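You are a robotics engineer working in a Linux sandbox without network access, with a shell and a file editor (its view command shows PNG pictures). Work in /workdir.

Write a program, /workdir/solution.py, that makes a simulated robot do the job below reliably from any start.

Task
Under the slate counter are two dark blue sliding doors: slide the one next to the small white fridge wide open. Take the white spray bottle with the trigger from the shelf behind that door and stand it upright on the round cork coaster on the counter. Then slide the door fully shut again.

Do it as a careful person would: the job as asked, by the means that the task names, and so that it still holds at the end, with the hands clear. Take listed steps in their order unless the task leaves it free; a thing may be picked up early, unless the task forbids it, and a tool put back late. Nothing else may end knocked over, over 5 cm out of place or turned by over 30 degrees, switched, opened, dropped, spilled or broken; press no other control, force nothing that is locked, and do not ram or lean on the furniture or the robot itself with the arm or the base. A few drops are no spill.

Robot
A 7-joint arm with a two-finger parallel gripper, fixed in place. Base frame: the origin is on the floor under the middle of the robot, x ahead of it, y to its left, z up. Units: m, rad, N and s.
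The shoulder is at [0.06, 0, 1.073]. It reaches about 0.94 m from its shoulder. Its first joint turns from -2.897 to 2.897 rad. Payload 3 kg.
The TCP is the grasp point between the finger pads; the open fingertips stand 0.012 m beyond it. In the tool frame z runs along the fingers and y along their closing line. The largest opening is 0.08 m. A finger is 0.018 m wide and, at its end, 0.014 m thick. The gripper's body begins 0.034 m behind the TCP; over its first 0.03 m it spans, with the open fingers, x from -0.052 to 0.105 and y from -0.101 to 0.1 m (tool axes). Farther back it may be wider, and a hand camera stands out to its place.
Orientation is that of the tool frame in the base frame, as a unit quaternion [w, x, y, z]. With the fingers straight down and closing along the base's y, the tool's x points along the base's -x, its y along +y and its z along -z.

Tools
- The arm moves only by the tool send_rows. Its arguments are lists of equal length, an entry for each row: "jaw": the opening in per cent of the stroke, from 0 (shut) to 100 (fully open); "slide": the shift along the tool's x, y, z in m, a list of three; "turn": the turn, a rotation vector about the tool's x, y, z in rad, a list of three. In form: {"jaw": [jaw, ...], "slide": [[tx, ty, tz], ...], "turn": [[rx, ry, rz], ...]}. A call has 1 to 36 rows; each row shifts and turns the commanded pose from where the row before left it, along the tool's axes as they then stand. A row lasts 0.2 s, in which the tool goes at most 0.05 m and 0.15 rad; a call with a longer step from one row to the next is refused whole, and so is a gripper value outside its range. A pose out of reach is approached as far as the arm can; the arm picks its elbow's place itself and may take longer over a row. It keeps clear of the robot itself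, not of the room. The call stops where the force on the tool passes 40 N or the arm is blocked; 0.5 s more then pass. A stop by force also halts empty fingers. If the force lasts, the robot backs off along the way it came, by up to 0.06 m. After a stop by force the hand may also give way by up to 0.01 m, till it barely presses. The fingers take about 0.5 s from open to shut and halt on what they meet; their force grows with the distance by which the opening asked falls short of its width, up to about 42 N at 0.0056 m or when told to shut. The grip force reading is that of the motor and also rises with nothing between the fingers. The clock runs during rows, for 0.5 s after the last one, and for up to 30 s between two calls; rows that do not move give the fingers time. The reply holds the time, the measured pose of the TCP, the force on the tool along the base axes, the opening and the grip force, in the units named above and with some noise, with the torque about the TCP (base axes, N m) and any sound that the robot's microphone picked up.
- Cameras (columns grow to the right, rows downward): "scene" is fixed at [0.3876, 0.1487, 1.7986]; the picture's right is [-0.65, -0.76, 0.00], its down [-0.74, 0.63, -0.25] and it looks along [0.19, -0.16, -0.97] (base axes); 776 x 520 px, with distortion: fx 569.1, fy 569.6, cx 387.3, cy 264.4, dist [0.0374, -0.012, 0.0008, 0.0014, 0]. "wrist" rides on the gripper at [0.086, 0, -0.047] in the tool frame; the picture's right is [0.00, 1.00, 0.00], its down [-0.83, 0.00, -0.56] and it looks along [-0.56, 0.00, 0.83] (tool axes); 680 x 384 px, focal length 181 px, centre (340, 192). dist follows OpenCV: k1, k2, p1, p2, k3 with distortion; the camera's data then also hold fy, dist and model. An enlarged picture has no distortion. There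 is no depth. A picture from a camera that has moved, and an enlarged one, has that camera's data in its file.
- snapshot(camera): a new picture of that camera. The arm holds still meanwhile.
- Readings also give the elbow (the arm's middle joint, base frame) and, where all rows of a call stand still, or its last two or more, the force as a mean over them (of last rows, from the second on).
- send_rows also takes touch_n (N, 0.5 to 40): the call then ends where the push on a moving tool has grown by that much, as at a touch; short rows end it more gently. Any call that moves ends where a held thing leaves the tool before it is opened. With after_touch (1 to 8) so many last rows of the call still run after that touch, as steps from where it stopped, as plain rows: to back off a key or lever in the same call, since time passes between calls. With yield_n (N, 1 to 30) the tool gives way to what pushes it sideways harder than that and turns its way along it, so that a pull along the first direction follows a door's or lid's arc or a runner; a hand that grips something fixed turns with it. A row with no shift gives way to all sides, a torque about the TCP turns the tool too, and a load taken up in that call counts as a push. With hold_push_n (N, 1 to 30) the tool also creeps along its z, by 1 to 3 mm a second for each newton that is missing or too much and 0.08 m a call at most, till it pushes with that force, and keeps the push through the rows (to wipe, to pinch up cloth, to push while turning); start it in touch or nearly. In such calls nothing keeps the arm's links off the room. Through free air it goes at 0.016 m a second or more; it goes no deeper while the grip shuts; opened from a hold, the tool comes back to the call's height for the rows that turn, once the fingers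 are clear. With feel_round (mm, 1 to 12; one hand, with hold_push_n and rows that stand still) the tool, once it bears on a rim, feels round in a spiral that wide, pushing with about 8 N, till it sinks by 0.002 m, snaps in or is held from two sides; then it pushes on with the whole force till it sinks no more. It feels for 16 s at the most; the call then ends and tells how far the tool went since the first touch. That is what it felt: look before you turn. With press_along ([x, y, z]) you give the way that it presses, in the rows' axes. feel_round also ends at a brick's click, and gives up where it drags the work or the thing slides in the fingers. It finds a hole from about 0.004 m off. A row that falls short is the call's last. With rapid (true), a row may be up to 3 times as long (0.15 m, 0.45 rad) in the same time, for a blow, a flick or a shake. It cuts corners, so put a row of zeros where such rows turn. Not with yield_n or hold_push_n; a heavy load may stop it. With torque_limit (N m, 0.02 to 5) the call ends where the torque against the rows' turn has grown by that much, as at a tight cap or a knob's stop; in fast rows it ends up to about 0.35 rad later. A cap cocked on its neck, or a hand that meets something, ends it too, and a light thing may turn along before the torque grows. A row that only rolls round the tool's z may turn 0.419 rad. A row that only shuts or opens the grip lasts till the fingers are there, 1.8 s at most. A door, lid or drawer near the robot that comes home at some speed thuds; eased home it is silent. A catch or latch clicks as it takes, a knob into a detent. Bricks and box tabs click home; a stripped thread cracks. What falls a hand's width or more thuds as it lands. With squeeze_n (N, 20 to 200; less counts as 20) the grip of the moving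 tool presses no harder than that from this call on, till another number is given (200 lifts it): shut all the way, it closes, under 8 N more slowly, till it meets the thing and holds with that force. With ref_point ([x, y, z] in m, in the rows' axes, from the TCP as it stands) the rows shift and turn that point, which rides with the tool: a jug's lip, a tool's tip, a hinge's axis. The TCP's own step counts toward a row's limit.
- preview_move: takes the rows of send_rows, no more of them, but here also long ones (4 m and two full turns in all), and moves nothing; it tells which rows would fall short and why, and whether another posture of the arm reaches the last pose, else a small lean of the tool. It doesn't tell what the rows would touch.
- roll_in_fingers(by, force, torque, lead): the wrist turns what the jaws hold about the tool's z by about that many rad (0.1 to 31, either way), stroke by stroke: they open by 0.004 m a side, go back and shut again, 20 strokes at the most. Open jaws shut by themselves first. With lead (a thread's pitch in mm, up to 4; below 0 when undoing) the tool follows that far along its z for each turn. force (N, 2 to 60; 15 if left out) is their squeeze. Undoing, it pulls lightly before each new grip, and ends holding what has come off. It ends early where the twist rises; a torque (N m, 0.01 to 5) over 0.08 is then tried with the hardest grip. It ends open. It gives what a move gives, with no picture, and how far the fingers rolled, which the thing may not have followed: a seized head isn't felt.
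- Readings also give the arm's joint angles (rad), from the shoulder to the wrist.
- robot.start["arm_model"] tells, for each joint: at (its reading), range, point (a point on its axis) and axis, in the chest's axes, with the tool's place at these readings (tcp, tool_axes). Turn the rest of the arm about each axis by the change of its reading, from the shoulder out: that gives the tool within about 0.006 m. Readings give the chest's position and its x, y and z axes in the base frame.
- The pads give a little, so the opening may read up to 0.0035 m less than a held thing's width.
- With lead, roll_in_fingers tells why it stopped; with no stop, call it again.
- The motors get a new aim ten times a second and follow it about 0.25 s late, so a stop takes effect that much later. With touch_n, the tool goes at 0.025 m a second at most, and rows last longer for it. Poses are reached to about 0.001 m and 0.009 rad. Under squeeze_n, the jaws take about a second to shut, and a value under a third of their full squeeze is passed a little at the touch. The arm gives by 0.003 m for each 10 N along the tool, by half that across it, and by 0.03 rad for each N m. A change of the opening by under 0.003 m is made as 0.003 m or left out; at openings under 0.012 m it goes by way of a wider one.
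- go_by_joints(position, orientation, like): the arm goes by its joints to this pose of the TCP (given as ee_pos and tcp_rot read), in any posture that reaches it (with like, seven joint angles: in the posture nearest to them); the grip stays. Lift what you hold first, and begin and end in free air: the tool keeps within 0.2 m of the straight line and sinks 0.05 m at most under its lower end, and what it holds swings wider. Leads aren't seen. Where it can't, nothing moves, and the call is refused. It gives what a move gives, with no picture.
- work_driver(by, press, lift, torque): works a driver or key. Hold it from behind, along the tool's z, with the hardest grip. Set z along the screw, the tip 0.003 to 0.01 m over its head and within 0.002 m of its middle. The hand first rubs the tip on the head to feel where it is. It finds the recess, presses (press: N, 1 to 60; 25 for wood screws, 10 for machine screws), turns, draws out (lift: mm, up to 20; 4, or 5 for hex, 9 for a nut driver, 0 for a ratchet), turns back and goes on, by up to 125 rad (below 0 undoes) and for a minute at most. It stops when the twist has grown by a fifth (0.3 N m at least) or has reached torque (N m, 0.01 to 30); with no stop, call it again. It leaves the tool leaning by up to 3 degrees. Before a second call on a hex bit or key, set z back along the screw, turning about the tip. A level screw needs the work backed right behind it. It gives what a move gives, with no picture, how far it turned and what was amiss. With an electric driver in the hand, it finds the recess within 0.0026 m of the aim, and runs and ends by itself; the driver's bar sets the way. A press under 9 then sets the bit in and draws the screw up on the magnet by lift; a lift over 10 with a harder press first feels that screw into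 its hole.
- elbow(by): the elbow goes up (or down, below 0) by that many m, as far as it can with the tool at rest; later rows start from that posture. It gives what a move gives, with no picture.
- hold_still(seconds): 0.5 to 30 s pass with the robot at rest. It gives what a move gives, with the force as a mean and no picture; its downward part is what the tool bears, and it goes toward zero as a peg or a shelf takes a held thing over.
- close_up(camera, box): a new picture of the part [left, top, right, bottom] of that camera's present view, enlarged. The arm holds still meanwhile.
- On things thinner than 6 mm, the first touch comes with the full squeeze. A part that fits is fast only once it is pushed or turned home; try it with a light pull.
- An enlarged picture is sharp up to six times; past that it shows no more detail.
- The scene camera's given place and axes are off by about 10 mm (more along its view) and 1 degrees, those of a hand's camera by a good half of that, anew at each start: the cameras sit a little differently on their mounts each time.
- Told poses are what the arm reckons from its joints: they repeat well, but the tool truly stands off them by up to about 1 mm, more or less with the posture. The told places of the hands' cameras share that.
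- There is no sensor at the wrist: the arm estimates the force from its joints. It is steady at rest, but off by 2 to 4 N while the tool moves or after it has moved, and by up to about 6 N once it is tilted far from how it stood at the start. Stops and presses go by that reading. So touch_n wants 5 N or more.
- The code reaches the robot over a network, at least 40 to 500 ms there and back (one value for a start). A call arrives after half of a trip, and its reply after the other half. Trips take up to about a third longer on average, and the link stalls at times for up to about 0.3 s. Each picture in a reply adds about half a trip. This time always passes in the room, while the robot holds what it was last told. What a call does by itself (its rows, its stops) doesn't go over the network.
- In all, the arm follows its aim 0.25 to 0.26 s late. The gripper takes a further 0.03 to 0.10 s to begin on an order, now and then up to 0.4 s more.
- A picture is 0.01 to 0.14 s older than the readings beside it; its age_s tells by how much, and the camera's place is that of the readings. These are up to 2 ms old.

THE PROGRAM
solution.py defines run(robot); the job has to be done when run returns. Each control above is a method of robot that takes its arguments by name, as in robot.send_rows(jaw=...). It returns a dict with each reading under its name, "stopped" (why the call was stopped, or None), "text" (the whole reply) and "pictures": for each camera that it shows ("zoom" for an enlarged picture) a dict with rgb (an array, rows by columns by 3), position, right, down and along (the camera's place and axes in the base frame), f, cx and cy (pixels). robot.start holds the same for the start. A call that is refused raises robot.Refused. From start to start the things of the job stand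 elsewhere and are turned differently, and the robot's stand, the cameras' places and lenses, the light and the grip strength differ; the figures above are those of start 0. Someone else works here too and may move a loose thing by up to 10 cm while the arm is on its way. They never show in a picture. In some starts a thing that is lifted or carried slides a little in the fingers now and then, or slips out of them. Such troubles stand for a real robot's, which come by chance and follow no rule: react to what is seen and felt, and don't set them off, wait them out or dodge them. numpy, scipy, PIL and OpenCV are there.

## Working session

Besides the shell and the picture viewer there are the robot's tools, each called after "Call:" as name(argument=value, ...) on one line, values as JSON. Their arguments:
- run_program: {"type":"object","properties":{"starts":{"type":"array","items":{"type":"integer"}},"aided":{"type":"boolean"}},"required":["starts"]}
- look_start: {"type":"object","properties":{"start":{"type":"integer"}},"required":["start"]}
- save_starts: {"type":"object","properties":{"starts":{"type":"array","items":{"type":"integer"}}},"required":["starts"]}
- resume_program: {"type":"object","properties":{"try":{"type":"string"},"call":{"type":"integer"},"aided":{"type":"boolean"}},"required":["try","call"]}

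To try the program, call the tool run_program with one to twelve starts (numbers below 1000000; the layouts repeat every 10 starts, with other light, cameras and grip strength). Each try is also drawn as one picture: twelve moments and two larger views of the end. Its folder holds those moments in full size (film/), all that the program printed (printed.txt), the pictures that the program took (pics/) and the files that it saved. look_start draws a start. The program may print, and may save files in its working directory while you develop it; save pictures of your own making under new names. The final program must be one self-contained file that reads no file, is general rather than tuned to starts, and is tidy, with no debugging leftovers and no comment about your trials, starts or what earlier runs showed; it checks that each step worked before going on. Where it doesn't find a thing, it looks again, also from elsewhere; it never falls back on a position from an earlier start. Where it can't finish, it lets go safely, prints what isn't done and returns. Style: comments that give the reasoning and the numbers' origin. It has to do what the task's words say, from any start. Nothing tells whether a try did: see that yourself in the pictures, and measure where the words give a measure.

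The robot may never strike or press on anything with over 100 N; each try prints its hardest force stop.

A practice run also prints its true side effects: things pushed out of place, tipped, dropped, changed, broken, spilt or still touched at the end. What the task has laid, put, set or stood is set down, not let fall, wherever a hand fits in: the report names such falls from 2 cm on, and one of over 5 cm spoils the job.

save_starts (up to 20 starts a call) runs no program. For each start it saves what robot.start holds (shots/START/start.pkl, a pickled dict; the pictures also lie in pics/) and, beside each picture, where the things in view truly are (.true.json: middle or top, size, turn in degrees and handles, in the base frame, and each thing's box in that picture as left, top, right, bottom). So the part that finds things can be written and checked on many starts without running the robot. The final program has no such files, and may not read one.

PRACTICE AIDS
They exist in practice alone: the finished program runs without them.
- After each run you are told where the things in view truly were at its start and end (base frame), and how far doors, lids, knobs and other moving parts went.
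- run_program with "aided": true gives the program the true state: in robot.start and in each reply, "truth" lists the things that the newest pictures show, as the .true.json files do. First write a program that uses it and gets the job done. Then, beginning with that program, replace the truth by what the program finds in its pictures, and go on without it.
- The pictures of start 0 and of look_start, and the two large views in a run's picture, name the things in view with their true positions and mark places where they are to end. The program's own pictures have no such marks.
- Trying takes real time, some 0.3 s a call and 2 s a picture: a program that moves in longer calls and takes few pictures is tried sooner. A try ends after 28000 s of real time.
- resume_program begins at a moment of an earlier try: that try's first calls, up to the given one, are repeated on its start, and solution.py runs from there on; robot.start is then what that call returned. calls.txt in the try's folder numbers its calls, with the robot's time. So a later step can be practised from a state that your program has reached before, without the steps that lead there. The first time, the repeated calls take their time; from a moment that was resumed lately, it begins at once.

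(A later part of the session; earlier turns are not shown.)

```bash
cd /workdir; echo == 22; awk '/gap 0.0(30|29)/{f=1} f' runs/012_start22/trace.txt | grep -v close_up | sed 's/q \[[^]]*\]//' | cut -c1-210 | head -75; echo == 1; grep -v -e close_up -e snapshot runs/012_start1/trace.txt | cut -c1-170 | tail -32
```

```text
== 22
65 send_ro 80.7 [0.2128 0.1353 0.6277] F [-0.1  3.   2.9] gap 0.0306  cl 0.021 sl 0.13 {}  
66 snapshot
67 send_ro 82.3 [0.2133 0.1356 0.6395] F [ 1.6  3.5 -6.1] gap 0.0306  cl 0.015 sl 0.16 {}  
        BOTTLE [0.2128 0.1379 0.587 ] yaw 0.0 tilt 0 [0.451, 0.722] rel [-0.0005  0.0023 -0.0525]
68 snapshot
        BOTTLE [0.2128 0.1379 0.586 ] yaw 0.0 tilt 0 [0.451, 0.722] rel [-0.0005  0.0023 -0.0535]
69 go_by_j 83.6 [0.1931 0.1392 0.6485] F [ 3.   2.6 -6.9] gap 0.0306  cl 0.019 sl 0.21 off 0.04  
        BOTTLE [0.193  0.1421 0.596 ] yaw 0.0 tilt 0 [0.46, 0.731] rel [-0.0001  0.0029 -0.0525]
70 go_by_j 84.6 [0.1735 0.1426 0.6573] F [ 1.6  3.  -5.5] gap 0.0306  cl 0.025 sl 0.26 off 0.02  
        BOTTLE [0.1739 0.1457 0.605 ] yaw 0.0 tilt 0 [0.469, 0.74] rel [ 0.0004  0.0031 -0.0523]
71 go_by_j 85.8 [0.1228 0.1517 0.6576] F [ 2.6  3.3 -6. ] gap 0.0298  cl 0.059 sl 0.31 off 0.01  
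        BOTTLE [0.1209 0.1549 0.6   ] yaw -1.0 tilt 2 [0.464, 0.735] rel [-0.0018  0.0031 -0.0576]
72 go_by_j 87.6 [0.0718 0.1597 0.6576] F [ 2.4  3.7 -4.9] gap 0.0298  cl 0.096 sl 0.33 off 0.01  
        BOTTLE [0.0707 0.1626 0.6   ] yaw -1.0 tilt 2 [0.464, 0.735] rel [-0.0011  0.003  -0.0576]
73 go_by_j 88.7 [0.02   0.1682 0.6574] F [ 3.   3.3 -5.1] gap 0.0294  cl 0.123 sl 0.41 off 0.01  
        BOTTLE [0.0163 0.1718 0.595 ] yaw -1.0 tilt 4 [0.458, 0.732] rel [-0.0037  0.0036 -0.0624]
74 snapshot
   COASTER [0.1916 0.2737 0.916 ]
75 go_by_j 91.4 [-0.1059  0.3429  0.7408] F [ 1.5  3.  -5.9] gap 0.0293  cl 0.140 sl 0.70 off 0.02  
        BOTTLE [-0.1061  0.3465  0.678 ] yaw -10.0 tilt 1 [0.542, 0.814] rel [-0.0002  0.0036 -0.0628]
76 go_by_j 92.7 [-0.1093  0.4534  0.8851] F [ 1.1  1.9 -5.1] gap 0.0293  cl 0.134 sl 0.96 off 0.01  
        BOTTLE [-0.1089  0.4568  0.821 ] yaw -5.0 tilt 1 [0.686, 0.957] rel [ 0.0004  0.0034 -0.0641]
77 go_by_j 93.9 [-0.1252  0.5346  1.0447] F [ 1.6  2.1 -5.8] gap 0.0291  cl 0.129 sl 1.02 off 0.01  
        BOTTLE [-0.1259  0.5374  0.981 ] yaw 4.0 tilt 1 [0.845, 1.116] rel [-0.0007  0.0028 -0.0637]
78 go_by_j 95.0 [-0.1445  0.5643  1.1143] F [ 1.6  2.3 -6.5] gap 0.0291  cl 0.133 sl 0.99 off 0.06  
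        BOTTLE [-0.145   0.5678  1.051 ] yaw 9.0 tilt 2 [0.915, 1.186] rel [-0.0005  0.0035 -0.0633]
79 go_by_j 96.2 [-0.0832  0.5737  1.1615] F [ 1.6  2.5 -6.3] gap 0.0291  cl 0.146 sl 0.85 off 0.02  
        BOTTLE [-0.0841  0.5763  1.098 ] yaw 16.0 tilt 1 [0.962, 1.233] rel [-0.0009  0.0026 -0.0635]
80 go_by_j 97.4 [0.0117 0.5136 1.1628] F [ 2.3  3.8 -5. ] gap 0.0291  cl 0.150 sl 0.85 off 0.01  
        BOTTLE [0.0148 0.5169 1.099 ] yaw 9.0 tilt 5 [0.961, 1.237] rel [ 0.0031  0.0033 -0.0638]
81 snapshot
   COASTER [0.1916 0.2737 0.916 ]
82 go_by_j 99.5 [0.1916 0.2735 1.1529] F [ 0.6  4.6 -5. ] gap 0.029  cl 0.122 sl 0.98 off 0.04  
        BOTTLE [0.1937 0.2758 1.089 ] yaw -21.0 tilt 4 [0.952, 1.226] rel [ 0.0021  0.0023 -0.0639]
83 snapshot
84 snapshot
        BOTTLE [0.1937 0.2758 1.088 ] yaw -21.0 tilt 4 [0.951, 1.225] rel [ 0.0021  0.0023 -0.0649]
85 send_ro 101.7 [0.1921 0.2741 1.1276] F [ 2.3  2.9 -3.4] gap 0.029  cl 0.122 sl 0.97 {'touch_n': 8}  
        BOTTLE [0.1937 0.2758 1.063 ] yaw -21.0 tilt 4 [0.926, 1.2] rel [ 0.0017  0.0017 -0.0646]
86 send_ro 104.1 [0.192  0.2744 1.1161] F [1.5 1.9 0.9] gap 0.029  cl 0.121 sl 0.96 {'touch_n': 6} stopped in row 9: the force on the tool changed by as much as was asked; the commanded pose now lies on the row
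        BOTTLE [0.1937 0.2758 1.052 ] yaw -21.0 tilt 4 [0.915, 1.189] rel [ 0.0018  0.0013 -0.0641]
87 snapshot
88 send_ro 106.1 [0.192  0.2741 1.116 ] F [0.8 0.6 3. ] gap 0.0496  cl 0.121 sl 0.96 {}  
        BOTTLE [0.1973 0.2807 1.053 ] yaw -22.0 tilt 4 [0.914, 1.191] rel [ 0.0053  0.0066 -0.063 ]
89 send_ro 108.0 [0.1394 0.3041 1.117 ] F [1.7 3.5 2.5] gap 0.0499  cl 0.138 sl 1.01 {}  
        BOTTLE [0.1655 0.2942 1.052 ] yaw -27.0 tilt 17 [0.912, 1.192] rel [ 0.026  -0.0099 -0.065 ]
90 go_by_j 109.1 [0.1242 0.3132 1.1028] F [-0.2  3.3  2.6] gap 0.0499  cl 0.128 sl 0.97 off 0.05  
        BOTTLE [0.1471 0.3026 1.048 ] yaw -37.0 tilt 25 [0.913, 1.183] rel [ 0.0228 -0.0105 -0.0548]
91 go_by_j 110.2 [0.0787 0.3384 1.1022] F [ 2.5  4.5 -0.3] gap 0.0499  cl 0.124 sl 1.00 off 0.05  
        BOTTLE [0.0997 0.3401 1.042 ] yaw -37.0 tilt 26 [0.907, 1.177] rel [ 0.021   0.0018 -0.0602]
92 send_ro 111.9 [0.0787 0.3389 1.1033] F [1.8 4.  2.2] gap 0.08  cl 0.124 sl 1.00 {}  
        BOTTLE [0.1039 0.3486 1.042 ] yaw -39.0 tilt 26 [0.906, 1.177] rel [ 0.0252  0.0097 -0.0613]
93 snapshot
94 snapshot
        BOTTLE [0.1032 0.3479 1.042 ] yaw -41.0 tilt 26 [0.907, 1.177] rel [ 0.0245  0.009  -0.0613]
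95 send_ro 114.8 [0.0788 0.3395 1.1053] F [2.1 4.8 8.7] gap 0.0276  cl 0.123 sl 0.99 {}  
        BOTTLE [0.0912 0.3345 1.044 ] yaw -39.0 tilt 23 [0.906, 1.182] rel [ 0.0124 -0.005  -0.0613]
96 go_by_j 117.1 [0.0431 0.4363 1.0749] F [1.5 2.1 4.4] gap 0.0307  cl 0.124 sl 1.06 off 0.30 the force on the tool passed its limit at 56 N (the readings are from after the stop); the commanded pose is now the
        BOTTLE [0.075  0.4257 1.03  ] yaw -27.0 tilt 39 [0.905, 1.156] rel [ 0.0318 -0.0106 -0.0449]
97 send_ro 118.6 [0.0421 0.437  1.0747] F [0.2 3.6 3.3] gap 0.0307  cl 0.126 sl 1.08 {}  
        BOTTLE [0.0742 0.4264 1.031 ] yaw -27.0 tilt 39 [0.905, 1.156] rel [ 0.0321 -0.0106 -0.0437]
98 go_by_j 121.0 [-0.0252  0.524   0.9996] F [-0.1  4.   0.2] gap 0.0238  cl 0.138 sl 1.09 off 0.08 the held thing left the tool; the commanded pose is now the measured one 
        BOTTLE [0.0389 0.483  0.992 ] yaw -26.0 tilt 65 [0.901, 1.084] rel [ 0.0641 -0.041  -0.0076]
99 send_ro 122.5 [-0.0247  0.5228  1.    ] F [-0.6  4.7  1.6] gap 0.0238  cl 0.137 sl 1.09 {}  
        BOTTLE [0.0382 0.4822 0.993 ] yaw -26.0 tilt 65 [0.901, 1.085] rel [ 0.0629 -0.0405 -0.007 ]
100 go_by_j 125.6 [-0.0761  0.6336  0.9869] F [1.3 2.3 0.8] gap 0.0238  cl 0.134 sl 0.86 off 0.01  
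        BOTTLE [0.0205 0.5098 0.937 ] yaw -21.0 tilt 91 [0.906, 0.969] rel [ 0.0966 -0.1237 -0.0499]
101 go_by_j 127.0 [-0.0963  0.6283  0.7895] F [0.3 3.3 3.9] gap 0.0238  cl 0.138 sl 0.57 off 0.03  
        BOTTLE [0.0205 0.5112 0.937 ] yaw -21.0 tilt 91 [0.905, 0.97] rel [ 0.1168 -0.1171  0.1475]
102 go_by_j 128.4 [-0.0692  0.5402  0.6122] F [1.2 1.6 2. ] gap 0.0238  cl 0.129 sl 0.23 off 0.02  
103 snapshot
104 send_ro 131.3 [-0.0412  0.5405  0.6123] F [1.8 2.6 2.1] gap 0.0238  cl 0.101 sl 0.19 {'touch_n': 8}  
105 snapshot
107 send_ro 134.0 [-0.0077  0.5389  0.6111] F [-0.3  4.1  2.5] gap 0.0238  cl 0.068 sl 0.12 {'touch_n': 8}  
108 send_ro 136.1 [-0.0078  0.5393  0.6116] F [1.2 4.6 3.3] gap 0.012  cl 0.068 sl 0.12 {}  
== 1
55 send_ro 68.0 [-0.0086  0.4564  0.5304] F [-2.  -5.7 -1.1] gap 0.012 q [ 0.35  1.64  0.34  1.9   2.7   1.8  -0.48] cl 0.040 sl 0.08 {}  
56 go_by_j 68.8 [-0.0086  0.4564  0.5304] F [-1. -0. -1.] gap 0.012 q [ 0.33  1.65  0.34  1.9   2.67  1.79 -0.49] cl 0.041 sl 0.07 off 0.02  
57 send_ro 70.4 [-0.0086  0.4564  0.5304] F [-0.6 -0.2 -1.5] gap 0.0218 q [ 0.33  1.65  0.34  1.9   2.67  1.79 -0.49] cl 0.041 sl 0.07 {}  
58 send_ro 72.0 [-0.0586  0.4559  0.5307] F [-0.1 -1.3 -1.6] gap 0.0218 q [ 0.3   1.67  0.3   2.    2.62  1.9  -0.52] cl 0.027 sl 0.06 {}  
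59 send_ro 73.3 [-0.059   0.4562  0.531 ] F [-0.5 -0.8 -1.4] gap 0.025 q [ 0.3   1.67  0.3   2.    2.62  1.9  -0.52] cl 0.027 sl 0.05 {}  
60 go_by_j 74.6 [-0.0703  0.4561  0.5301] F [-0.2 -0.6 -0.7] gap 0.025 q [ 0.3   1.68  0.29  2.01  2.61  1.92 -0.53] cl 0.026 sl 0.05 off 0.01  
62 send_ro 76.7 [-0.0395  0.4568  0.5297] F [-0.7 -0.8  0.2] gap 0.025 q [ 0.31  1.67  0.32  1.96  2.64  1.86 -0.51] cl 0.032 sl 0.06 {'touch_n': 8}  
65 send_ro 78.9 [-0.0084  0.4571  0.5296] F [ 0.1 -1.2 -1.5] gap 0.025 q [ 0.32  1.66  0.35  1.89  2.66  1.78 -0.5 ] cl 0.043 sl 0.07 {'touch_n': 8}  
66 send_ro 80.5 [-0.0087  0.4569  0.5295] F [-0.1 -2.7 -1.3] gap 0.012 q [ 0.32  1.66  0.35  1.89  2.66  1.78 -0.5 ] cl 0.042 sl 0.07 {}  
67 go_by_j 81.3 [-0.0086  0.4568  0.5295] F [ 0.3 -0.8 -1.5] gap 0.012 q [ 0.37  1.64  0.33  1.9   2.72  1.8  -0.46] cl 0.040 sl 0.09 off 0.02  
68 send_ro 82.3 [-0.0083  0.4783  0.5295] F [-3.  -7.4  1.2] gap 0.012 q [ 0.4   1.66  0.35  1.89  2.74  1.81 -0.48] cl 0.037 sl 0.07 {}  
69 go_by_j 83.1 [-0.0083  0.4783  0.5295] F [-1.7 -1.1 -0.4] gap 0.012 q [ 0.4   1.66  0.35  1.89  2.74  1.81 -0.48] cl 0.037 sl 0.07 off 0.00  
70 send_ro 84.7 [-0.0083  0.4783  0.5295] F [-0.8 -1.  -0.6] gap 0.0218 q [ 0.4   1.66  0.35  1.89  2.74  1.81 -0.48] cl 0.037 sl 0.07 {}  
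71 send_ro 86.2 [-0.0583  0.4781  0.5297] F [-0.1 -1.1 -0.4] gap 0.0218 q [ 0.38  1.68  0.32  1.98  2.7   1.92 -0.51] cl 0.025 sl 0.05 {}  
72 send_ro 87.6 [-0.0582  0.4781  0.5298] F [-0.2 -1.1 -0.5] gap 0.025 q [ 0.38  1.68  0.32  1.98  2.7   1.92 -0.51] cl 0.025 sl 0.05 {}  
73 go_by_j 88.8 [-0.0694  0.478   0.53  ] F [-0.8 -1.2 -1.4] gap 0.025 q [ 0.38  1.68  0.31  2.    2.69  1.95 -0.51] cl 0.025 sl 0.04 off 0.01  
75 send_ro 90.7 [-0.0407  0.479   0.5298] F [ 0.3 -1.4 -1.6] gap 0.025 q [ 0.39  1.67  0.33  1.95  2.71  1.88 -0.5 ] cl 0.026 sl 0.06 {'touch_n': 8}  
78 send_ro 92.8 [-0.0081  0.478   0.53  ] F [-0.2 -2.5 -0.2] gap 0.025 q [ 0.39  1.66  0.35  1.89  2.72  1.8  -0.48] cl 0.038 sl 0.07 {'touch_n': 8}  
79 send_ro 94.4 [-0.0078  0.4782  0.53  ] F [-0.4 -1.6  0.1] gap 0.012 q [ 0.39  1.66  0.35  1.89  2.72  1.8  -0.48] cl 0.037 sl 0.07 {}  
80 send_ro 95.4 [-0.0078  0.4941  0.5298] F [-2.3 -7.7  0.1] gap 0.012 q [ 0.42  1.67  0.37  1.88  2.75  1.81 -0.5 ] cl 0.038 sl 0.06 {}  
81 go_by_j 96.2 [-0.0077  0.4942  0.5298] F [-1.6 -1.6 -0.7] gap 0.012 q [ 0.42  1.67  0.37  1.88  2.75  1.81 -0.5 ] cl 0.038 sl 0.06 off 0.00  
82 send_ro 97.6 [-0.0078  0.4941  0.5298] F [-1.4 -1.1 -0.5] gap 0.0221 q [ 0.42  1.67  0.37  1.88  2.75  1.81 -0.5 ] cl 0.038 sl 0.06 {}  
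83 send_ro 99.2 [-0.0579  0.4936  0.5301] F [ 0.1 -1.1 -0.6] gap 0.0221 q [ 0.42  1.69  0.33  1.98  2.72  1.93 -0.51] cl 0.025 sl 0.04 {}  
84 send_ro 100.5 [-0.0576  0.4939  0.53  ] F [-0.4 -0.4 -0.7] gap 0.025 q [ 0.42  1.69  0.33  1.98  2.72  1.93 -0.51] cl 0.025 sl 0.04 {}  
85 go_by_j 101.7 [-0.0697  0.4943  0.53  ] F [-0.9 -0.1 -0.2] gap 0.025 q [ 0.4   1.7   0.33  2.    2.7   1.95 -0.53] cl 0.025 sl 0.03 off 0.06  
87 send_ro 103.5 [-0.0397  0.4937  0.5294] F [-0.8 -1.8 -0.6] gap 0.025 q [ 0.39  1.69  0.35  1.94  2.71  1.88 -0.52] cl 0.027 sl 0.04 {'touch_n': 8}  
90 send_ro 105.7 [-0.0081  0.4951  0.5314] F [ 0.  -1.7 -1.1] gap 0.025 q [ 0.41  1.67  0.38  1.88  2.74  1.81 -0.5 ] cl 0.036 sl 0.06 {'touch_n': 8}  
91 send_ro 107.3 [-0.0085  0.4943  0.531 ] F [ 0.1 -2.  -0.5] gap 0.012 q [ 0.4   1.67  0.38  1.88  2.74  1.8  -0.51] cl 0.036 sl 0.06 {}  
92 send_ro 108.1 [-0.0087  0.5054  0.5311] F [-1.6 -6.6  0.7] gap 0.012 q [ 0.42  1.68  0.39  1.87  2.75  1.81 -0.52] cl 0.038 sl 0.05 {}  
93 go_by_j 108.9 [-0.0087  0.5054  0.5311] F [-0.9 -2.1  0. ] gap 0.012 q [ 0.41  1.68  0.39  1.87  2.74  1.81 -0.52] cl 0.038 sl 0.05 off 0.00  
94 send_ro 110.5 [-0.0087  0.5054  0.5312] F [-0.8 -1.8  0.1] gap 0.0221 q [ 0.41  1.68  0.39  1.87  2.74  1.81 -0.52] cl 0.038 sl 0.05 {}  
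95 send_ro 112.0 [-0.0585  0.5046  0.5315] F [ 0.9 -1.6 -1.7] gap 0.0221 q [ 0.4   1.7   0.36  1.97  2.7   1.92 -0.55] cl 0.024 sl 0.03 {}  
```

```bash
cd /workdir; ls; ls dev runs; wc -l dev/*.py; cat dev/p0_head.py dev/p1_arm.py
```

```text
dev
pics
runs
shots
solution.py
start0
dev:
aid.py
an1.py
an2.py
an3.py
an4.py
an5.py
an6.py
arm.py
data.py
explore_lib.py
kin.py
log.py
m.png
mont.py
off.py
old_arm.py
p0_head.py
p1_arm.py
p3_body.py
p4_job.py
part_arm.py
part_bot.py
sc_a.png
sc_b.png
t1.py
t2.py
t3.py
t4.py
t5.py
vis.py
wr.png

runs:
002_start2
003_start0
004_start0
005_start0
006_start1
006_start2
006_start3
006_start4
006_start5
006_start6
006_start7
006_start8
006_start9
007_start3
008_start3
010_start1
010_start5
010_start6
011_start0
011_start3
012_start1
012_start10
012_start13
012_start16
012_start2
012_start22
012_start4
012_start5
012_start6
012_start7
012_start8
012_start9
   61 dev/aid.py
   15 dev/an1.py
   19 dev/an2.py
   12 dev/an3.py
   40 dev/an4.py
   28 dev/an5.py
   15 dev/an6.py
   48 dev/arm.py
    8 dev/data.py
   51 dev/explore_lib.py
   47 dev/kin.py
   54 dev/log.py
   11 dev/mont.py
    8 dev/off.py
  200 dev/old_arm.py
   48 dev/p0_head.py
  185 dev/p1_arm.py
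  110 dev/p3_body.py
  214 dev/p4_job.py
  200 dev/part_arm.py
   89 dev/part_bot.py
   31 dev/t1.py
   41 dev/t2.py
   16 dev/t3.py
   37 dev/t4.py
   29 dev/t5.py
   23 dev/vis.py
 1640 total
import cv2
import numpy as np
from scipy.optimize import minimize
from scipy.spatial.transform import Rotation

deg = np.radians
IN, LEFT, UP = np.eye(3)


class Trouble(Exception):
    """A step did not work."""


def vec(*values):
    return np.array(values, float)


def rz(angle):
    c, s, o = np.cos(angle), np.sin(angle), np.zeros(np.shape(angle))
    return np.stack([c, -s, o, s, c, o, o, o, o + 1], -1).reshape(o.shape + (3, 3))


def ry(angle):
    c, s, o = np.cos(angle), np.sin(angle), np.zeros(np.shape(angle))
    return np.stack([c, o, s, o, o + 1, o, -s, o, c], -1).reshape(o.shape + (3, 3))


def wrap(angle):
    return (angle + np.pi) % (2 * np.pi) - np.pi


def turned(rotation_vector):
    return Rotation.from_rotvec(rotation_vector).as_matrix()


def hand(yaw=0.0, pitch=0.0, roll=0.0):
    """Tool axes: level, facing the counter, camera on top; then turned left, dipped and rolled (degrees)."""
    return rz(deg(yaw)) @ ry(deg(pitch + 90)) @ rz(deg(roll + 180))


def line(*corners, step=0.03):
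    """Points along a polyline, at most `step` apart."""
    points = [corners[0]]
    for a, b in zip(corners, corners[1:]):
        points.extend(np.linspace(a, b, 1 + max(1, int(np.ceil(np.linalg.norm(b - a) / step))))[1:])
    return points


def box(u0, u1, v0, v1, z0, z1):
    return [[u0, v0, z0], [u1, v1, z1]]


ROOM = np.array([
    box(-0.025, 1, -2, 2, 0.87, 0.91),      # counter slab
    box(-0.02, 0.04, -2, 2, 0.825, 0.9),    # rail under it
    box(-0.025, 1, -2, -0.032, 0, 0.9),     # fridge and frame post
    box(-0.08, 0, -0.68, -0.55, 0.3, 0.9),  # fridge handle
    box(-0.02, 1, 0.51, 2, 0, 0.9),         # both doors, when open
    box(0.09, 1, -2, 2, 0, 0.40),           # under the shelf
    box(0.30, 1, -2, 2, 0.9, 1.25),         # things along the wall
    box(0.23, 1, 0.47, 2, 0.9, 1.2),        # dish soap
    box(0.15, 1, -2, 0.08, 0.9, 1.25),      # big basket
    box(0.55, 1, -2, 2, 0, 3),              # wall
    box(-3, 1, -2, -1.0, 0, 3),             # stove
    box(-1.1, -0.58, 0.66, 1.15, 0, 0.95),  # chair
])
DOORWAY = box(-0.02, 1, -2, 2, 0, 0.9)
SHELF_SPACE = box(0.08, 1, -2, 2, 0, 0.9)
STAND = np.array([box(-0.21, 0.17, -0.15, 0.22, 0.69, 0.745), box(-0.08, 0.08, -0.05, 0.11, 0, 0.7),
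                  box(-0.2, -0.14, 0.14, 0.2, 0.7, 2.5), box(-0.04, 0.14, -0.08, 0.08, 0.7, 1.14)])


def box_distance(points, boxes):
    d = np.maximum(boxes[:, 0] - points[..., None, :], points[..., None, :] - boxes[:, 1])
    return (np.linalg.norm(np.maximum(d, 0), axis=-1) + np.minimum(d.max(-1), 0)).min(-1)


class Arm:
    UPPER, FORE, TOOL = vec(0.0825, 0, 0.316), vec(-0.0825, 0, 0.384), vec(-0.088, 0, 0.207)
    STRETCHED = np.arctan2(UPPER[0], UPPER[2]) - np.arctan2(FORE[0], FORE[2])
    # Rows: index into frames(), centre in that frame, radius.
    LINKS = [(0, -0.07, 0, -0.11, 0.065), (0, 0, -0.055, 0, 0.068), (0, 0, 0, 0, 0.068), (0, 0, 0.055, 0, 0.068),
             (1, -0.07, 0, 0.09, 0.062), (2, 0, 0, -0.22, 0.06), (2, 0, 0.04, -0.17, 0.048),
             (2, 0, 0.07, -0.115, 0.04), (2, 0, 0.082, -0.06, 0.046), (2, 0, 0.075, 0, 0.057),
             (2, 0, 0.035, 0, 0.057), (2, 0, -0.008, 0, 0.055), (3, -0.088, 0, -0.04, 0.048),
             (3, -0.088, 0, 0.01, 0.05), (3, -0.088, 0, 0.06, 0.05), (4, 0.04, -0.045, -0.125, 0.036)]
    HAND = [(4, 0, y, -0.067, 0.038) for y in (-0.072, -0.025, 0.025, 0.072)] + [
        (4, 0.088, 0, -0.066, 0.024), (4, 0, 0.045, -0.01, 0.024), (4, 0, -0.045, -0.01, 0.024)]

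    def __init__(self, start):
        self.low, self.high = np.array(start["arm_model"]["range"]).T
        self.shoulder = np.array(start["chest position"]) + start["arm_model"]["point"][0]
        self.origin, self.yaw = np.zeros(3), 0.0
        self.keep_out, self.load = [DOORWAY], []
        self.dice = np.random.default_rng(0)

    def to_base(self, points):
        return points @ rz(-self.yaw) + self.origin

    def to_room(self, points):
        return (points - self.origin) @ rz(self.yaw)

    def frames(self, q):
        """(place, axes) of upper arm, elbow, forearm, wrist and tool, for any stack of postures."""
        upper = rz(q[..., 0] - self.yaw) @ ry(q[..., 1]) @ rz(q[..., 2])
        bent = upper @ ry(q[..., 3])
        fore = bent @ rz(q[..., 4])
        last = fore @ ry(q[..., 5])
        elbow = self.to_room(self.shoulder) + upper @ self.UPPER
        wrist = elbow + bent @ self.FORE
        return (elbow, upper), (elbow, bent), (wrist, fore), (wrist, last), (wrist + last @ self.TOOL, last @ rz(q[..., 6]))

    def postures(self, place, axes):
        """All postures for a tool pose: the last joint is swept, the other six follow in closed form."""
        q7 = np.arange(self.low[6], self.high[6], 0.02)
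        last = axes @ rz(-q7)
        reach = place - last @ self.TOOL - self.to_room(self.shoulder)
        a, b = np.linalg.norm(self.UPPER), np.linalg.norm(self.FORE)
        with np.errstate(invalid="ignore"):  # out of reach gives NaN, which the last line drops
            q4 = self.STRETCHED + np.arccos(((reach ** 2).sum(1) - a * a - b * b) / (2 * a * b))
            d4 = ry(-q4) @ self.UPPER + self.FORE
            d6 = np.einsum("nji,nj->ni", last, reach)
            spread = np.arccos(d4[:, 2] / np.hypot(d6[:, 0], d6[:, 2]))
        found = []
        for side in (1, -1):
            q6 = wrap(side * spread - np.arctan2(d6[:, 0], d6[:, 2]))
            d5 = np.einsum("nij,nj->ni", ry(q6), d6)
            q5 = wrap(np.arctan2(0, d4[:, 0]) - np.arctan2(d5[:, 1], d5[:, 0]))
            r = rz(self.yaw) @ last @ ry(-q6) @ rz(-q5) @ ry(-q4)
            for s in (1, -1):
                found.append(np.stack([np.arctan2(s * r[:, 1, 2], s * r[:, 0, 2]), s * np.arccos(r[:, 2, 2].clip(-1, 1)),
                                       np.arctan2(s * r[:, 2, 1], -s * r[:, 2, 0]), q4, q5, q6, q7], 1))
        q = np.vstack(found)
        return q[self.slack(q) > 0.012]

    def slack(self, q):
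        """Angle left to the nearest joint limit or to the stretched elbow."""
        return np.minimum(np.minimum(q - self.low, self.high - q).min(-1), q[..., 3] - self.STRETCHED)

    def clearance(self, q, with_hand=True, also=()):
        """Least distance of arm, hand and load from the room, the stand and the arm itself."""
        frames, balls = self.frames(q), self.LINKS + self.HAND + self.load
        centres = np.stack([frames[k][0] + frames[k][1] @ vec(x, y, z) for k, x, y, z, _ in balls], -2)
        radii, n = np.array(balls)[:, 4], len(self.LINKS)
        room = (box_distance(centres, np.array([*ROOM, *also])) - radii)[..., :None if with_hand else n]
        stand = box_distance(self.to_base(centres[..., 1:, :]), STAND) - radii[1:]
        own = np.linalg.norm(centres[..., :8, None, :] - centres[..., None, n:, :], axis=-1) - radii[:8, None] - radii[n:]
        return np.minimum(np.minimum(room.min(-1), stand.min(-1)), own.min((-1, -2)))

    def tracks(self, poses, with_hand=True):
        """The cheapest chain of postures along the poses, for each posture at the first one: [(cost, chain)]."""
        costs = chains = None
        for place, axes in poses[::-1]:
            q = self.postures(place, axes)
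            clear = self.clearance(q, with_hand)
            q, clear = q[clear > 0.004], clear[clear > 0.004]
            strain = (0.03 / clear) ** 2 + 0.15 / self.slack(q)
            if chains is None:
                costs, chains = strain, q[:, None]
            else:
                jumps = np.linalg.norm(q[:, None] - chains[:, 0], axis=-1)
                ahead = np.where(jumps < 0.4, costs + 50 * jumps ** 2, np.inf)
                costs = strain + ahead.min(1)
                chains = np.concatenate([q[:, None], chains[ahead.argmin(1)]], 1)[costs < np.inf]
                costs = costs[costs < np.inf]
            if not len(costs):
                return []
        return list(zip(costs / len(poses), chains))

    def righted(self, q, up):
        """The nearby posture in which the tool's direction `up` is vertical (Newton steps)."""
        for _ in range(2):
            axes = self.frames(q + np.vstack([np.zeros(7), 1e-4 * np.eye(7)]))[-1][1]
            lean = (axes @ up)[:, :2]
            q = q - np.linalg.pinv((lean[1:] - lean[0]).T / 1e-4, 0.05) @ lean[0]
        return q

    def advance(self, a, b, safe, up, most=60):
        """Postures from a towards b in steps of 0.15 rad, as far as they are safe; b is the last if it was reached."""
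        steps, q = [], a
        while len(steps) < most and q is not b:
            left = np.linalg.norm(b - q)
            q = b if left < 0.2 else q + (b - q) * 0.15 / left
            if up is not None and q is not b:
                q = self.righted(q, up)
            if np.linalg.norm(b - q) > left - 0.03 and q is not b:
                break
            steps.append(q)
        good = safe(np.array(steps)) if steps else []
        return steps[:int(np.argmin(np.append(good, False)))]

    def route(self, start, goals, margin, up=None):
        """Postures from start to one of the goals (RRT-connect, then short cuts), or None."""
        ends = np.vstack([start, goals])
        tight = np.minimum(self.clearance(ends, also=self.keep_out), margin) - 0.004

        def safe(q):
            # Near an end that has less room than the margin, the demand grows from what that end has.
            need = (tight + 0.04 * np.linalg.norm(q[:, None] - ends, axis=-1)).min(1).clip(None, margin)
            return (self.clearance(q, also=self.keep_out) > need) & (self.slack(q) > 0.01)

        trees = [([start], [None]), (list(goals), [None] * len(goals))]

        def grow(tree, aim, most):
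            nodes, parents = tree
            at = int(np.linalg.norm(np.array(nodes) - aim, axis=1).argmin())
            for q in self.advance(nodes[at], aim, safe, up, most):
                nodes.append(q)
                parents.append(at)
                at = len(nodes) - 1
            return at

        def branch(tree, at):
            return [] if at is None else [tree[0][at]] + branch(tree, tree[1][at])

        for turn in range(1200):
            one, other = trees[turn % 2], trees[1 - turn % 2]
            tip = grow(one, self.dice.uniform(self.low, self.high), 6) if turn else 0
            meet = grow(other, one[0][tip], 60)
            if other[0][meet] is one[0][tip]:
                path = branch(one, tip)[::-1] + branch(other, meet)[1:]
                break
        else:
            return None
        path = path[::-1] if turn % 2 else path
        for _ in range(80 if turn else 0):
            i, j = sorted(self.dice.choice(len(path), 2, replace=False))
            cut = self.advance(path[i], path[j], safe, up)
            if cut and cut[-1] is path[j] and len(cut) <= j - i:
                path[i + 1:j + 1] = cut
        return path
```

```bash
cd /workdir; cat dev/p3_body.py dev/p4_job.py
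```

```text
class Body:
    """The robot's calls, in kitchen axes and with their outcome checked."""

    def __init__(self, robot):
        self.robot, self.state, self.arm = robot, robot.start, Arm(robot.start)
        self.jaw = 100.0

    def call(self, name, **arguments):
        try:
            reply = getattr(self.robot, name)(**arguments)
        except self.robot.Refused as refusal:
            raise Trouble(f"{name} was refused: {refusal}") from None
        if "ee_pos" in reply:
            self.state = reply
        return reply

    @property
    def posture(self):
        return np.array(self.state["joint angles"])

    @property
    def place(self):
        return self.arm.to_room(np.array(self.state["ee_pos"]))

    @property
    def axes(self):
        return rz(-self.arm.yaw) @ Rotation.from_quat(np.roll(self.state["tcp_rot"], -1)).as_matrix()

    @property
    def force(self):
        return np.array(self.state["contact_force"]) @ rz(self.arm.yaw)

    @property
    def gap(self):
        return self.state["finger_gap"]

    def grip(self, gap):
        self.jaw = 100 * gap / 0.08
        self.call("send_rows", jaw=[self.jaw] * 4, slide=[[0, 0, 0]] * 4, turn=[[0, 0, 0]] * 4)

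    def shift(self, by, step=0.015, axes=None, **options):
        """A straight move of the tool; tells whether something stopped it."""
        start = self.axes
        turn = np.zeros(3) if axes is None else Rotation.from_matrix(start.T @ axes).as_rotvec()
        n = int(np.clip(np.ceil(max(np.linalg.norm(by) / step, np.linalg.norm(turn) / 0.05)), 1, 36))
        slides = [(by / n @ start @ turned(turn * i / n)).tolist() for i in range(n)]
        reply = self.call("send_rows", jaw=[self.jaw] * n, slide=slides, turn=[(turn / n).tolist()] * n, **options)
        return bool(reply["stopped"])

    def creep_to(self, place, axes=None):
        """A slow straight move close to things, on which nothing is to be touched."""
        if self.shift(place - self.place, 0.005, axes, touch_n=8) or np.linalg.norm(self.place - place) > 0.003:
            raise Trouble("the hand did not get to its place")

    def take_posture(self, q, pose=None):
        place, axes = pose or self.arm.frames(q)[-1]
        turn = np.roll(Rotation.from_matrix(rz(self.arm.yaw) @ axes).as_quat(), 1)
        reply = self.call("go_by_joints", position=self.arm.to_base(place).tolist(), orientation=turn.tolist(), like=q.tolist())
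        if reply["stopped"] or np.linalg.norm(self.place - place) > 0.006 or np.abs(self.posture - q).max() > 0.35:
            raise Trouble(f"the arm did not get to its posture ({reply['stopped']})")

    def steer(self, chain):
        """Without moving the tool, bring the elbow to where the chain has it."""
        pose = self.place, self.axes
        wanted = chain[np.linalg.norm(self.arm.frames(chain)[-1][0] - pose[0], axis=1).argmin()]
        options = self.arm.postures(*pose)
        for _ in range(3):
            near = options[np.abs(options - self.posture).max(1) < 0.15]
            if not len(near):
                break
            q = near[np.linalg.norm(near - wanted, axis=1).argmin()]
            if np.abs(q - self.posture).max() < 0.06:
                break
            self.take_posture(q, pose)

    def follow(self, path, stray=0.03):
        """Go through the postures, in one call wherever they lie on a line to within `stray` rad."""
        path, i = np.array([self.posture, *path]), 0
        while i < len(path) - 1:
            j = i + 1
            while j + 1 < len(path):
                chord, between = path[j + 1] - path[i], path[i:j + 1] - path[i]
                off = between - np.outer((between @ chord / (chord @ chord + 1e-9)).clip(0, 1), chord)
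                if np.abs(chord).max() > 0.7 or np.abs(off).max() > stray:
                    break
                j += 1
            self.take_posture(path[j])
            i = j

    def travel(self, plans, up=None):
        """Go to the start of one of the cheapest plans (cost, chain, ...) and return that plan."""
        if not plans:
            raise Trouble("the place is out of the arm's reach")
        plans = [(plan[0] + 0.15 * np.linalg.norm(plan[1][0] - self.posture), *plan[1:]) for plan in plans]
        plans.sort(key=lambda plan: plan[0])
        for spread, margin in ((0.3, 0.05), (0.3, 0.05), (1.5, 0.03), (20, 0.015)):
            good = [plan for plan in plans if plan[0] <= plans[0][0] + spread]
            path = self.arm.route(self.posture, [plan[1][0] for plan in good], margin, up)
            if path is None:
                continue
            try:
                self.follow(path[1:])
            except Trouble:
                if self.state["stopped"]:
                    raise
                continue
            return min(good, key=lambda plan: np.abs(plan[1][0] - path[-1]).max())
        raise Trouble("no free way was found")


TRAVEL = 0.54
SHELF, COUNTER, COASTER_TOP = 0.44, 0.91, 0.916
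NECK = 0.187
NOZZLE = vec(0, 0.057, 0.261)
BOTTLE_BALLS = [(0, y, z, 0.035) for y in (-0.025, 0.025) for z in (0.035, 0.09)] + [
    (0, 0, 0.14, 0.035), (0, 0.035, 0.245, 0.028), (0, -0.02, 0.255, 0.025)]


def ahead(yaw):
    return rz(deg(yaw)) @ IN


class Job:
    def __init__(self, robot):
        self.body = Body(robot)
        self.arm, self.eye = self.body.arm, Eye(self.body)
        self.door = 0.0

    def plans(self, poses, *notes, extra=0.0, with_hand=True):
        return [(cost + extra, chain, *notes) for cost, chain in self.arm.tracks(poses, with_hand)]

    def go_near(self, poses, up=None):
        """Go to one of these poses; the earlier ones are preferred."""
        self.body.travel([plan for i, pose in enumerate(poses) for plan in self.plans([pose], extra=0.15 * i)], up)

    # ---- the door

    def find_door(self):
        self.eye.find_kitchen()
        self.go_near([(vec(u, v, z), hand()) for u in (-0.14, -0.11) for z in (0.66, 0.7) for v in (0.2, 0.12)])
        self.eye.study_door(0.0)

    def plan_stroke(self, goal):
        for share, slack in ((1, 0.07), (0.55, 0.07), (0.3, 0.04)):
            end, plans = self.door + share * (goal - self.door), []
            for z in (0.612, 0.57, 0.53):
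                for pitch in (-5, 0, 5, 10):
                    path = line(vec(-0.07, self.door, z), vec(-0.008, self.door, z), vec(-0.008, end, z), vec(-0.06, end, z))
                    plans += self.plans([(p, hand(0, pitch)) for p in path], end, z, pitch, with_hand=False)
            plans = [plan for plan in sorted(plans, key=lambda plan: plan[0])[:200]
                     if self.arm.slack(plan[1]).min() > slack and self.arm.clearance(plan[1], False).min() > 0.02]
            if plans:
                return plans
        return []

    def stroke(self, goal):
        body = self.body
        body.grip(0.024)
        _, chain, end, z, pitch = body.travel(self.plan_stroke(goal))
        self.door = self.eye.study_door(self.door)
        body.creep_to(vec(-0.04, self.door, z), hand(0, pitch))
        self.door = self.eye.study_door(self.door)
        try:
            body.creep_to(vec(-0.008, self.door, z))
            body.grip(0)
            if not 0.008 < body.gap < 0.016:
                raise Trouble("the handle is not between the fingers")
            way, last = np.sign(end - self.door), abs(end - goal) < 1e-6
            stop = end - way * 0.015 * last
            while way * (stop - body.place[1]) > 0.008:
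                body.steer(chain)
                piece = way * min(0.07, abs(stop - body.place[1]))
                blocked = body.shift(vec(0.0002 * body.force[0] * (abs(body.force[0]) > 6), piece, 0))
                self.door = body.place[1]
                if blocked or body.gap < 0.008:
                    raise Trouble("the door does not follow the hand")
            home = False
            for _ in range(4 * last):
                before = body.place[1]
                touched = body.shift(way * 0.03 * LEFT, 0.004, touch_n=10)
                self.door = body.place[1]
                if touched and abs(self.door - before) < 0.002:
                    home = True
                    break
            return home and abs(self.door - goal) < 0.01 and body.gap > 0.008
        finally:
            body.take_posture(body.posture, (body.place, body.axes))
            body.grip(0.022)
            body.shift(-0.05 * IN, 0.01)

    def slide_door(self, goal):
        self.arm.keep_out[0] = DOORWAY
        for _ in range(6):
            try:
                if self.stroke(goal):
                    return
            except Trouble as trouble:
                print("Trying again:", trouble)
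        raise Trouble("the door did not reach its stop")

    # ---- the bottle

    def survey_shelf(self):
        self.arm.keep_out[0] = SHELF_SPACE
        views = []
        for v, yaws in ((0.30, (-20, -10, -30)), (0.14, (0, -10, 10))):
            self.go_near([(vec(u, v, z), hand(yaw)) for u in (-0.03, -0.06, 0.0) for z in (0.63, 0.66) for yaw in yaws])
            views.append(self.eye.look())
            self.eye.zoom()
        return self.eye.find_bottle(views, SHELF)

    def plan_neck(self, foot):
        plans, neck = [], foot + NECK * UP
        for yaw in range(-40, 21, 5):
            back = ahead(yaw) * max(neck[0] - 0.02, 0.1) / ahead(yaw)[0]
            way_in = line(neck - back, neck - 0.06 * ahead(yaw), neck - 0.03 * ahead(yaw))
            for pitch in (-5, 0, 5, 10):
                poses = [(p, hand(yaw, pitch)) for p in way_in + line(neck, neck + 0.012 * UP, neck + 0.03 * UP - 0.04 * ahead(yaw), neck + 0.03 * UP - back)]
                plans += self.plans(poses, len(way_in), yaw, pitch, extra=(yaw / 40) ** 2 + (pitch / 15) ** 2)
        return [plan for plan in sorted(plans, key=lambda plan: plan[0])[:200]
                if self.arm.slack(plan[1]).min() > 0.03 and self.arm.clearance(plan[1]).min() > 0.012]

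    def draw_nearer(self, foot, turn):
        body, plans = self.body, []
        nozzle = foot + rz(turn) @ NOZZLE
        spot = vec(0.135, max(foot[1], 0.145), SHELF) + rz(turn) @ NOZZLE
        for yaw in range(-30, 1, 5):
            for pitch in (-7, -10, -13):
                for short in (0.003, 0.007):
                    axes, level = hand(yaw, pitch, -90), hand(yaw, -3, -90)
                    grasp = nozzle - short * axes[:, 2]
                    way_in = line(grasp - axes[:, 2] * (grasp[0] - 0.03) / axes[0, 2], grasp - 0.06 * axes[:, 2], grasp - 0.03 * axes[:, 2])
                    draw = line(grasp + 0.005 * UP, spot + 0.005 * UP, step=0.02)
                    poses = [(p, axes) for p in way_in + [grasp] + draw]
                    poses += [(spot + 0.005 * UP, hand(yaw, (pitch - 3) / 2, -90)), (spot + 0.005 * UP, level)]
                    poses += [(p, level) for p in line(spot, spot - 0.1 * level[:, 2])]
                    plans += self.plans(poses, len(way_in), len(way_in) + len(draw) + 3, axes, short, extra=200 * short)
        body.grip(0.032)
        _, chain, at, down, axes, short = body.travel(plans)
        body.follow(chain[1:at - 1], 0.01)
        foot, turn = self.eye.check_bottle(foot, turn)
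        grasp = foot + rz(turn) @ NOZZLE - short * axes[:, 2]
        body.follow(chain[at - 1:at], 0.01)
        body.creep_to(grasp - 0.025 * axes[:, 2], axes)
        self.eye.look()
        body.creep_to(grasp)
        body.grip(0)
        self.eye.look()
        body.follow(chain[at + 1:down], 0.01)
        body.shift(-0.015 * UP, 0.002, touch_n=5)
        self.eye.look()
        body.grip(0.032)
        body.shift(-0.03 * body.axes[:, 2], 0.005)
        body.follow(chain[down + 2:], 0.01)

    def take_bottle(self):
        body = self.body
        for _ in range(3):
            foot, turn = self.survey_shelf()
            plans = self.plan_neck(foot)
            if plans:
                break
            self.draw_nearer(foot, turn)
        body.grip(0.05)
        _, chain, at, yaw, pitch = body.travel(plans)
        self.eye.look()
        body.follow(chain[1:at - 1], 0.01)
        foot, turn = self.eye.check_bottle(foot, turn)
        body.follow(chain[at - 1:at], 0.01)
        body.creep_to(foot + NECK * UP, hand(yaw, pitch))
        self.eye.look()
        body.grip(0)
        self.eye.look()
        body.shift(0.012 * UP, 0.004)
        self.eye.look()
        self.arm.load = [(4, *(rz(turn) @ vec(x, y, z) - NECK * UP) @ body.axes, r) for x, y, z, r in BOTTLE_BALLS]
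        body.follow(chain[at + 2:], 0.01)
        self.eye.look()
        return yaw, pitch

    def place_bottle(self, held_yaw, pitch):
        body, up = self.body, UP @ self.body.axes
        coaster = self.eye.find_coaster()
        self.go_near([(coaster + (NECK + 0.06) * UP + rz(deg(yaw)) @ vec(-back, side, 0), hand(yaw, pitch))
                      for back, side in ((0.18, 0.24), (0.12, 0.22)) for yaw in (-15, -30, 0, -45)], up)
        self.eye.look()
        coaster = self.eye.find_coaster()
        neck, plans, load = coaster + NECK * UP, [], self.arm.load
        self.arm.load = []
        for yaw in range(-45, 31, 15):
            poses = [(p, hand(yaw, pitch)) for p in line(neck + 0.05 * UP, neck, neck - 0.13 * ahead(yaw))]
            plans += self.plans(poses, yaw, extra=((yaw - held_yaw) / 45) ** 2)
        self.arm.load = load
        _, chain, yaw = body.travel(plans, up)
        self.eye.look()
        self.eye.look("scene")
        body.creep_to(neck + 0.025 * UP)
        body.shift(-0.04 * UP, 0.002, touch_n=6)
        self.eye.look()
        body.grip(0.05)
        self.arm.load = []
        body.shift(-0.06 * ahead(yaw), 0.01)
        body.follow(chain[-3:], 0.01)
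        body.grip(0.08)
        self.eye.look()
        self.eye.look("scene")
        self.arm.keep_out.append(box(coaster[0] - 0.065, coaster[0] + 0.065, coaster[1] - 0.065, coaster[1] + 0.065, 0.9, 1.2))

    def run(self):
        self.find_door()
        self.slide_door(TRAVEL)
        for _ in range(3):
            try:
                held = self.take_bottle()
                break
            except Trouble as trouble:
                print("again", trouble)
                self.body.shift(-0.1 * self.body.axes[:, 2], 0.01)
        self.place_bottle(*held)
        self.slide_door(0.0)
        self.eye.look()
        self.eye.look("scene")
```

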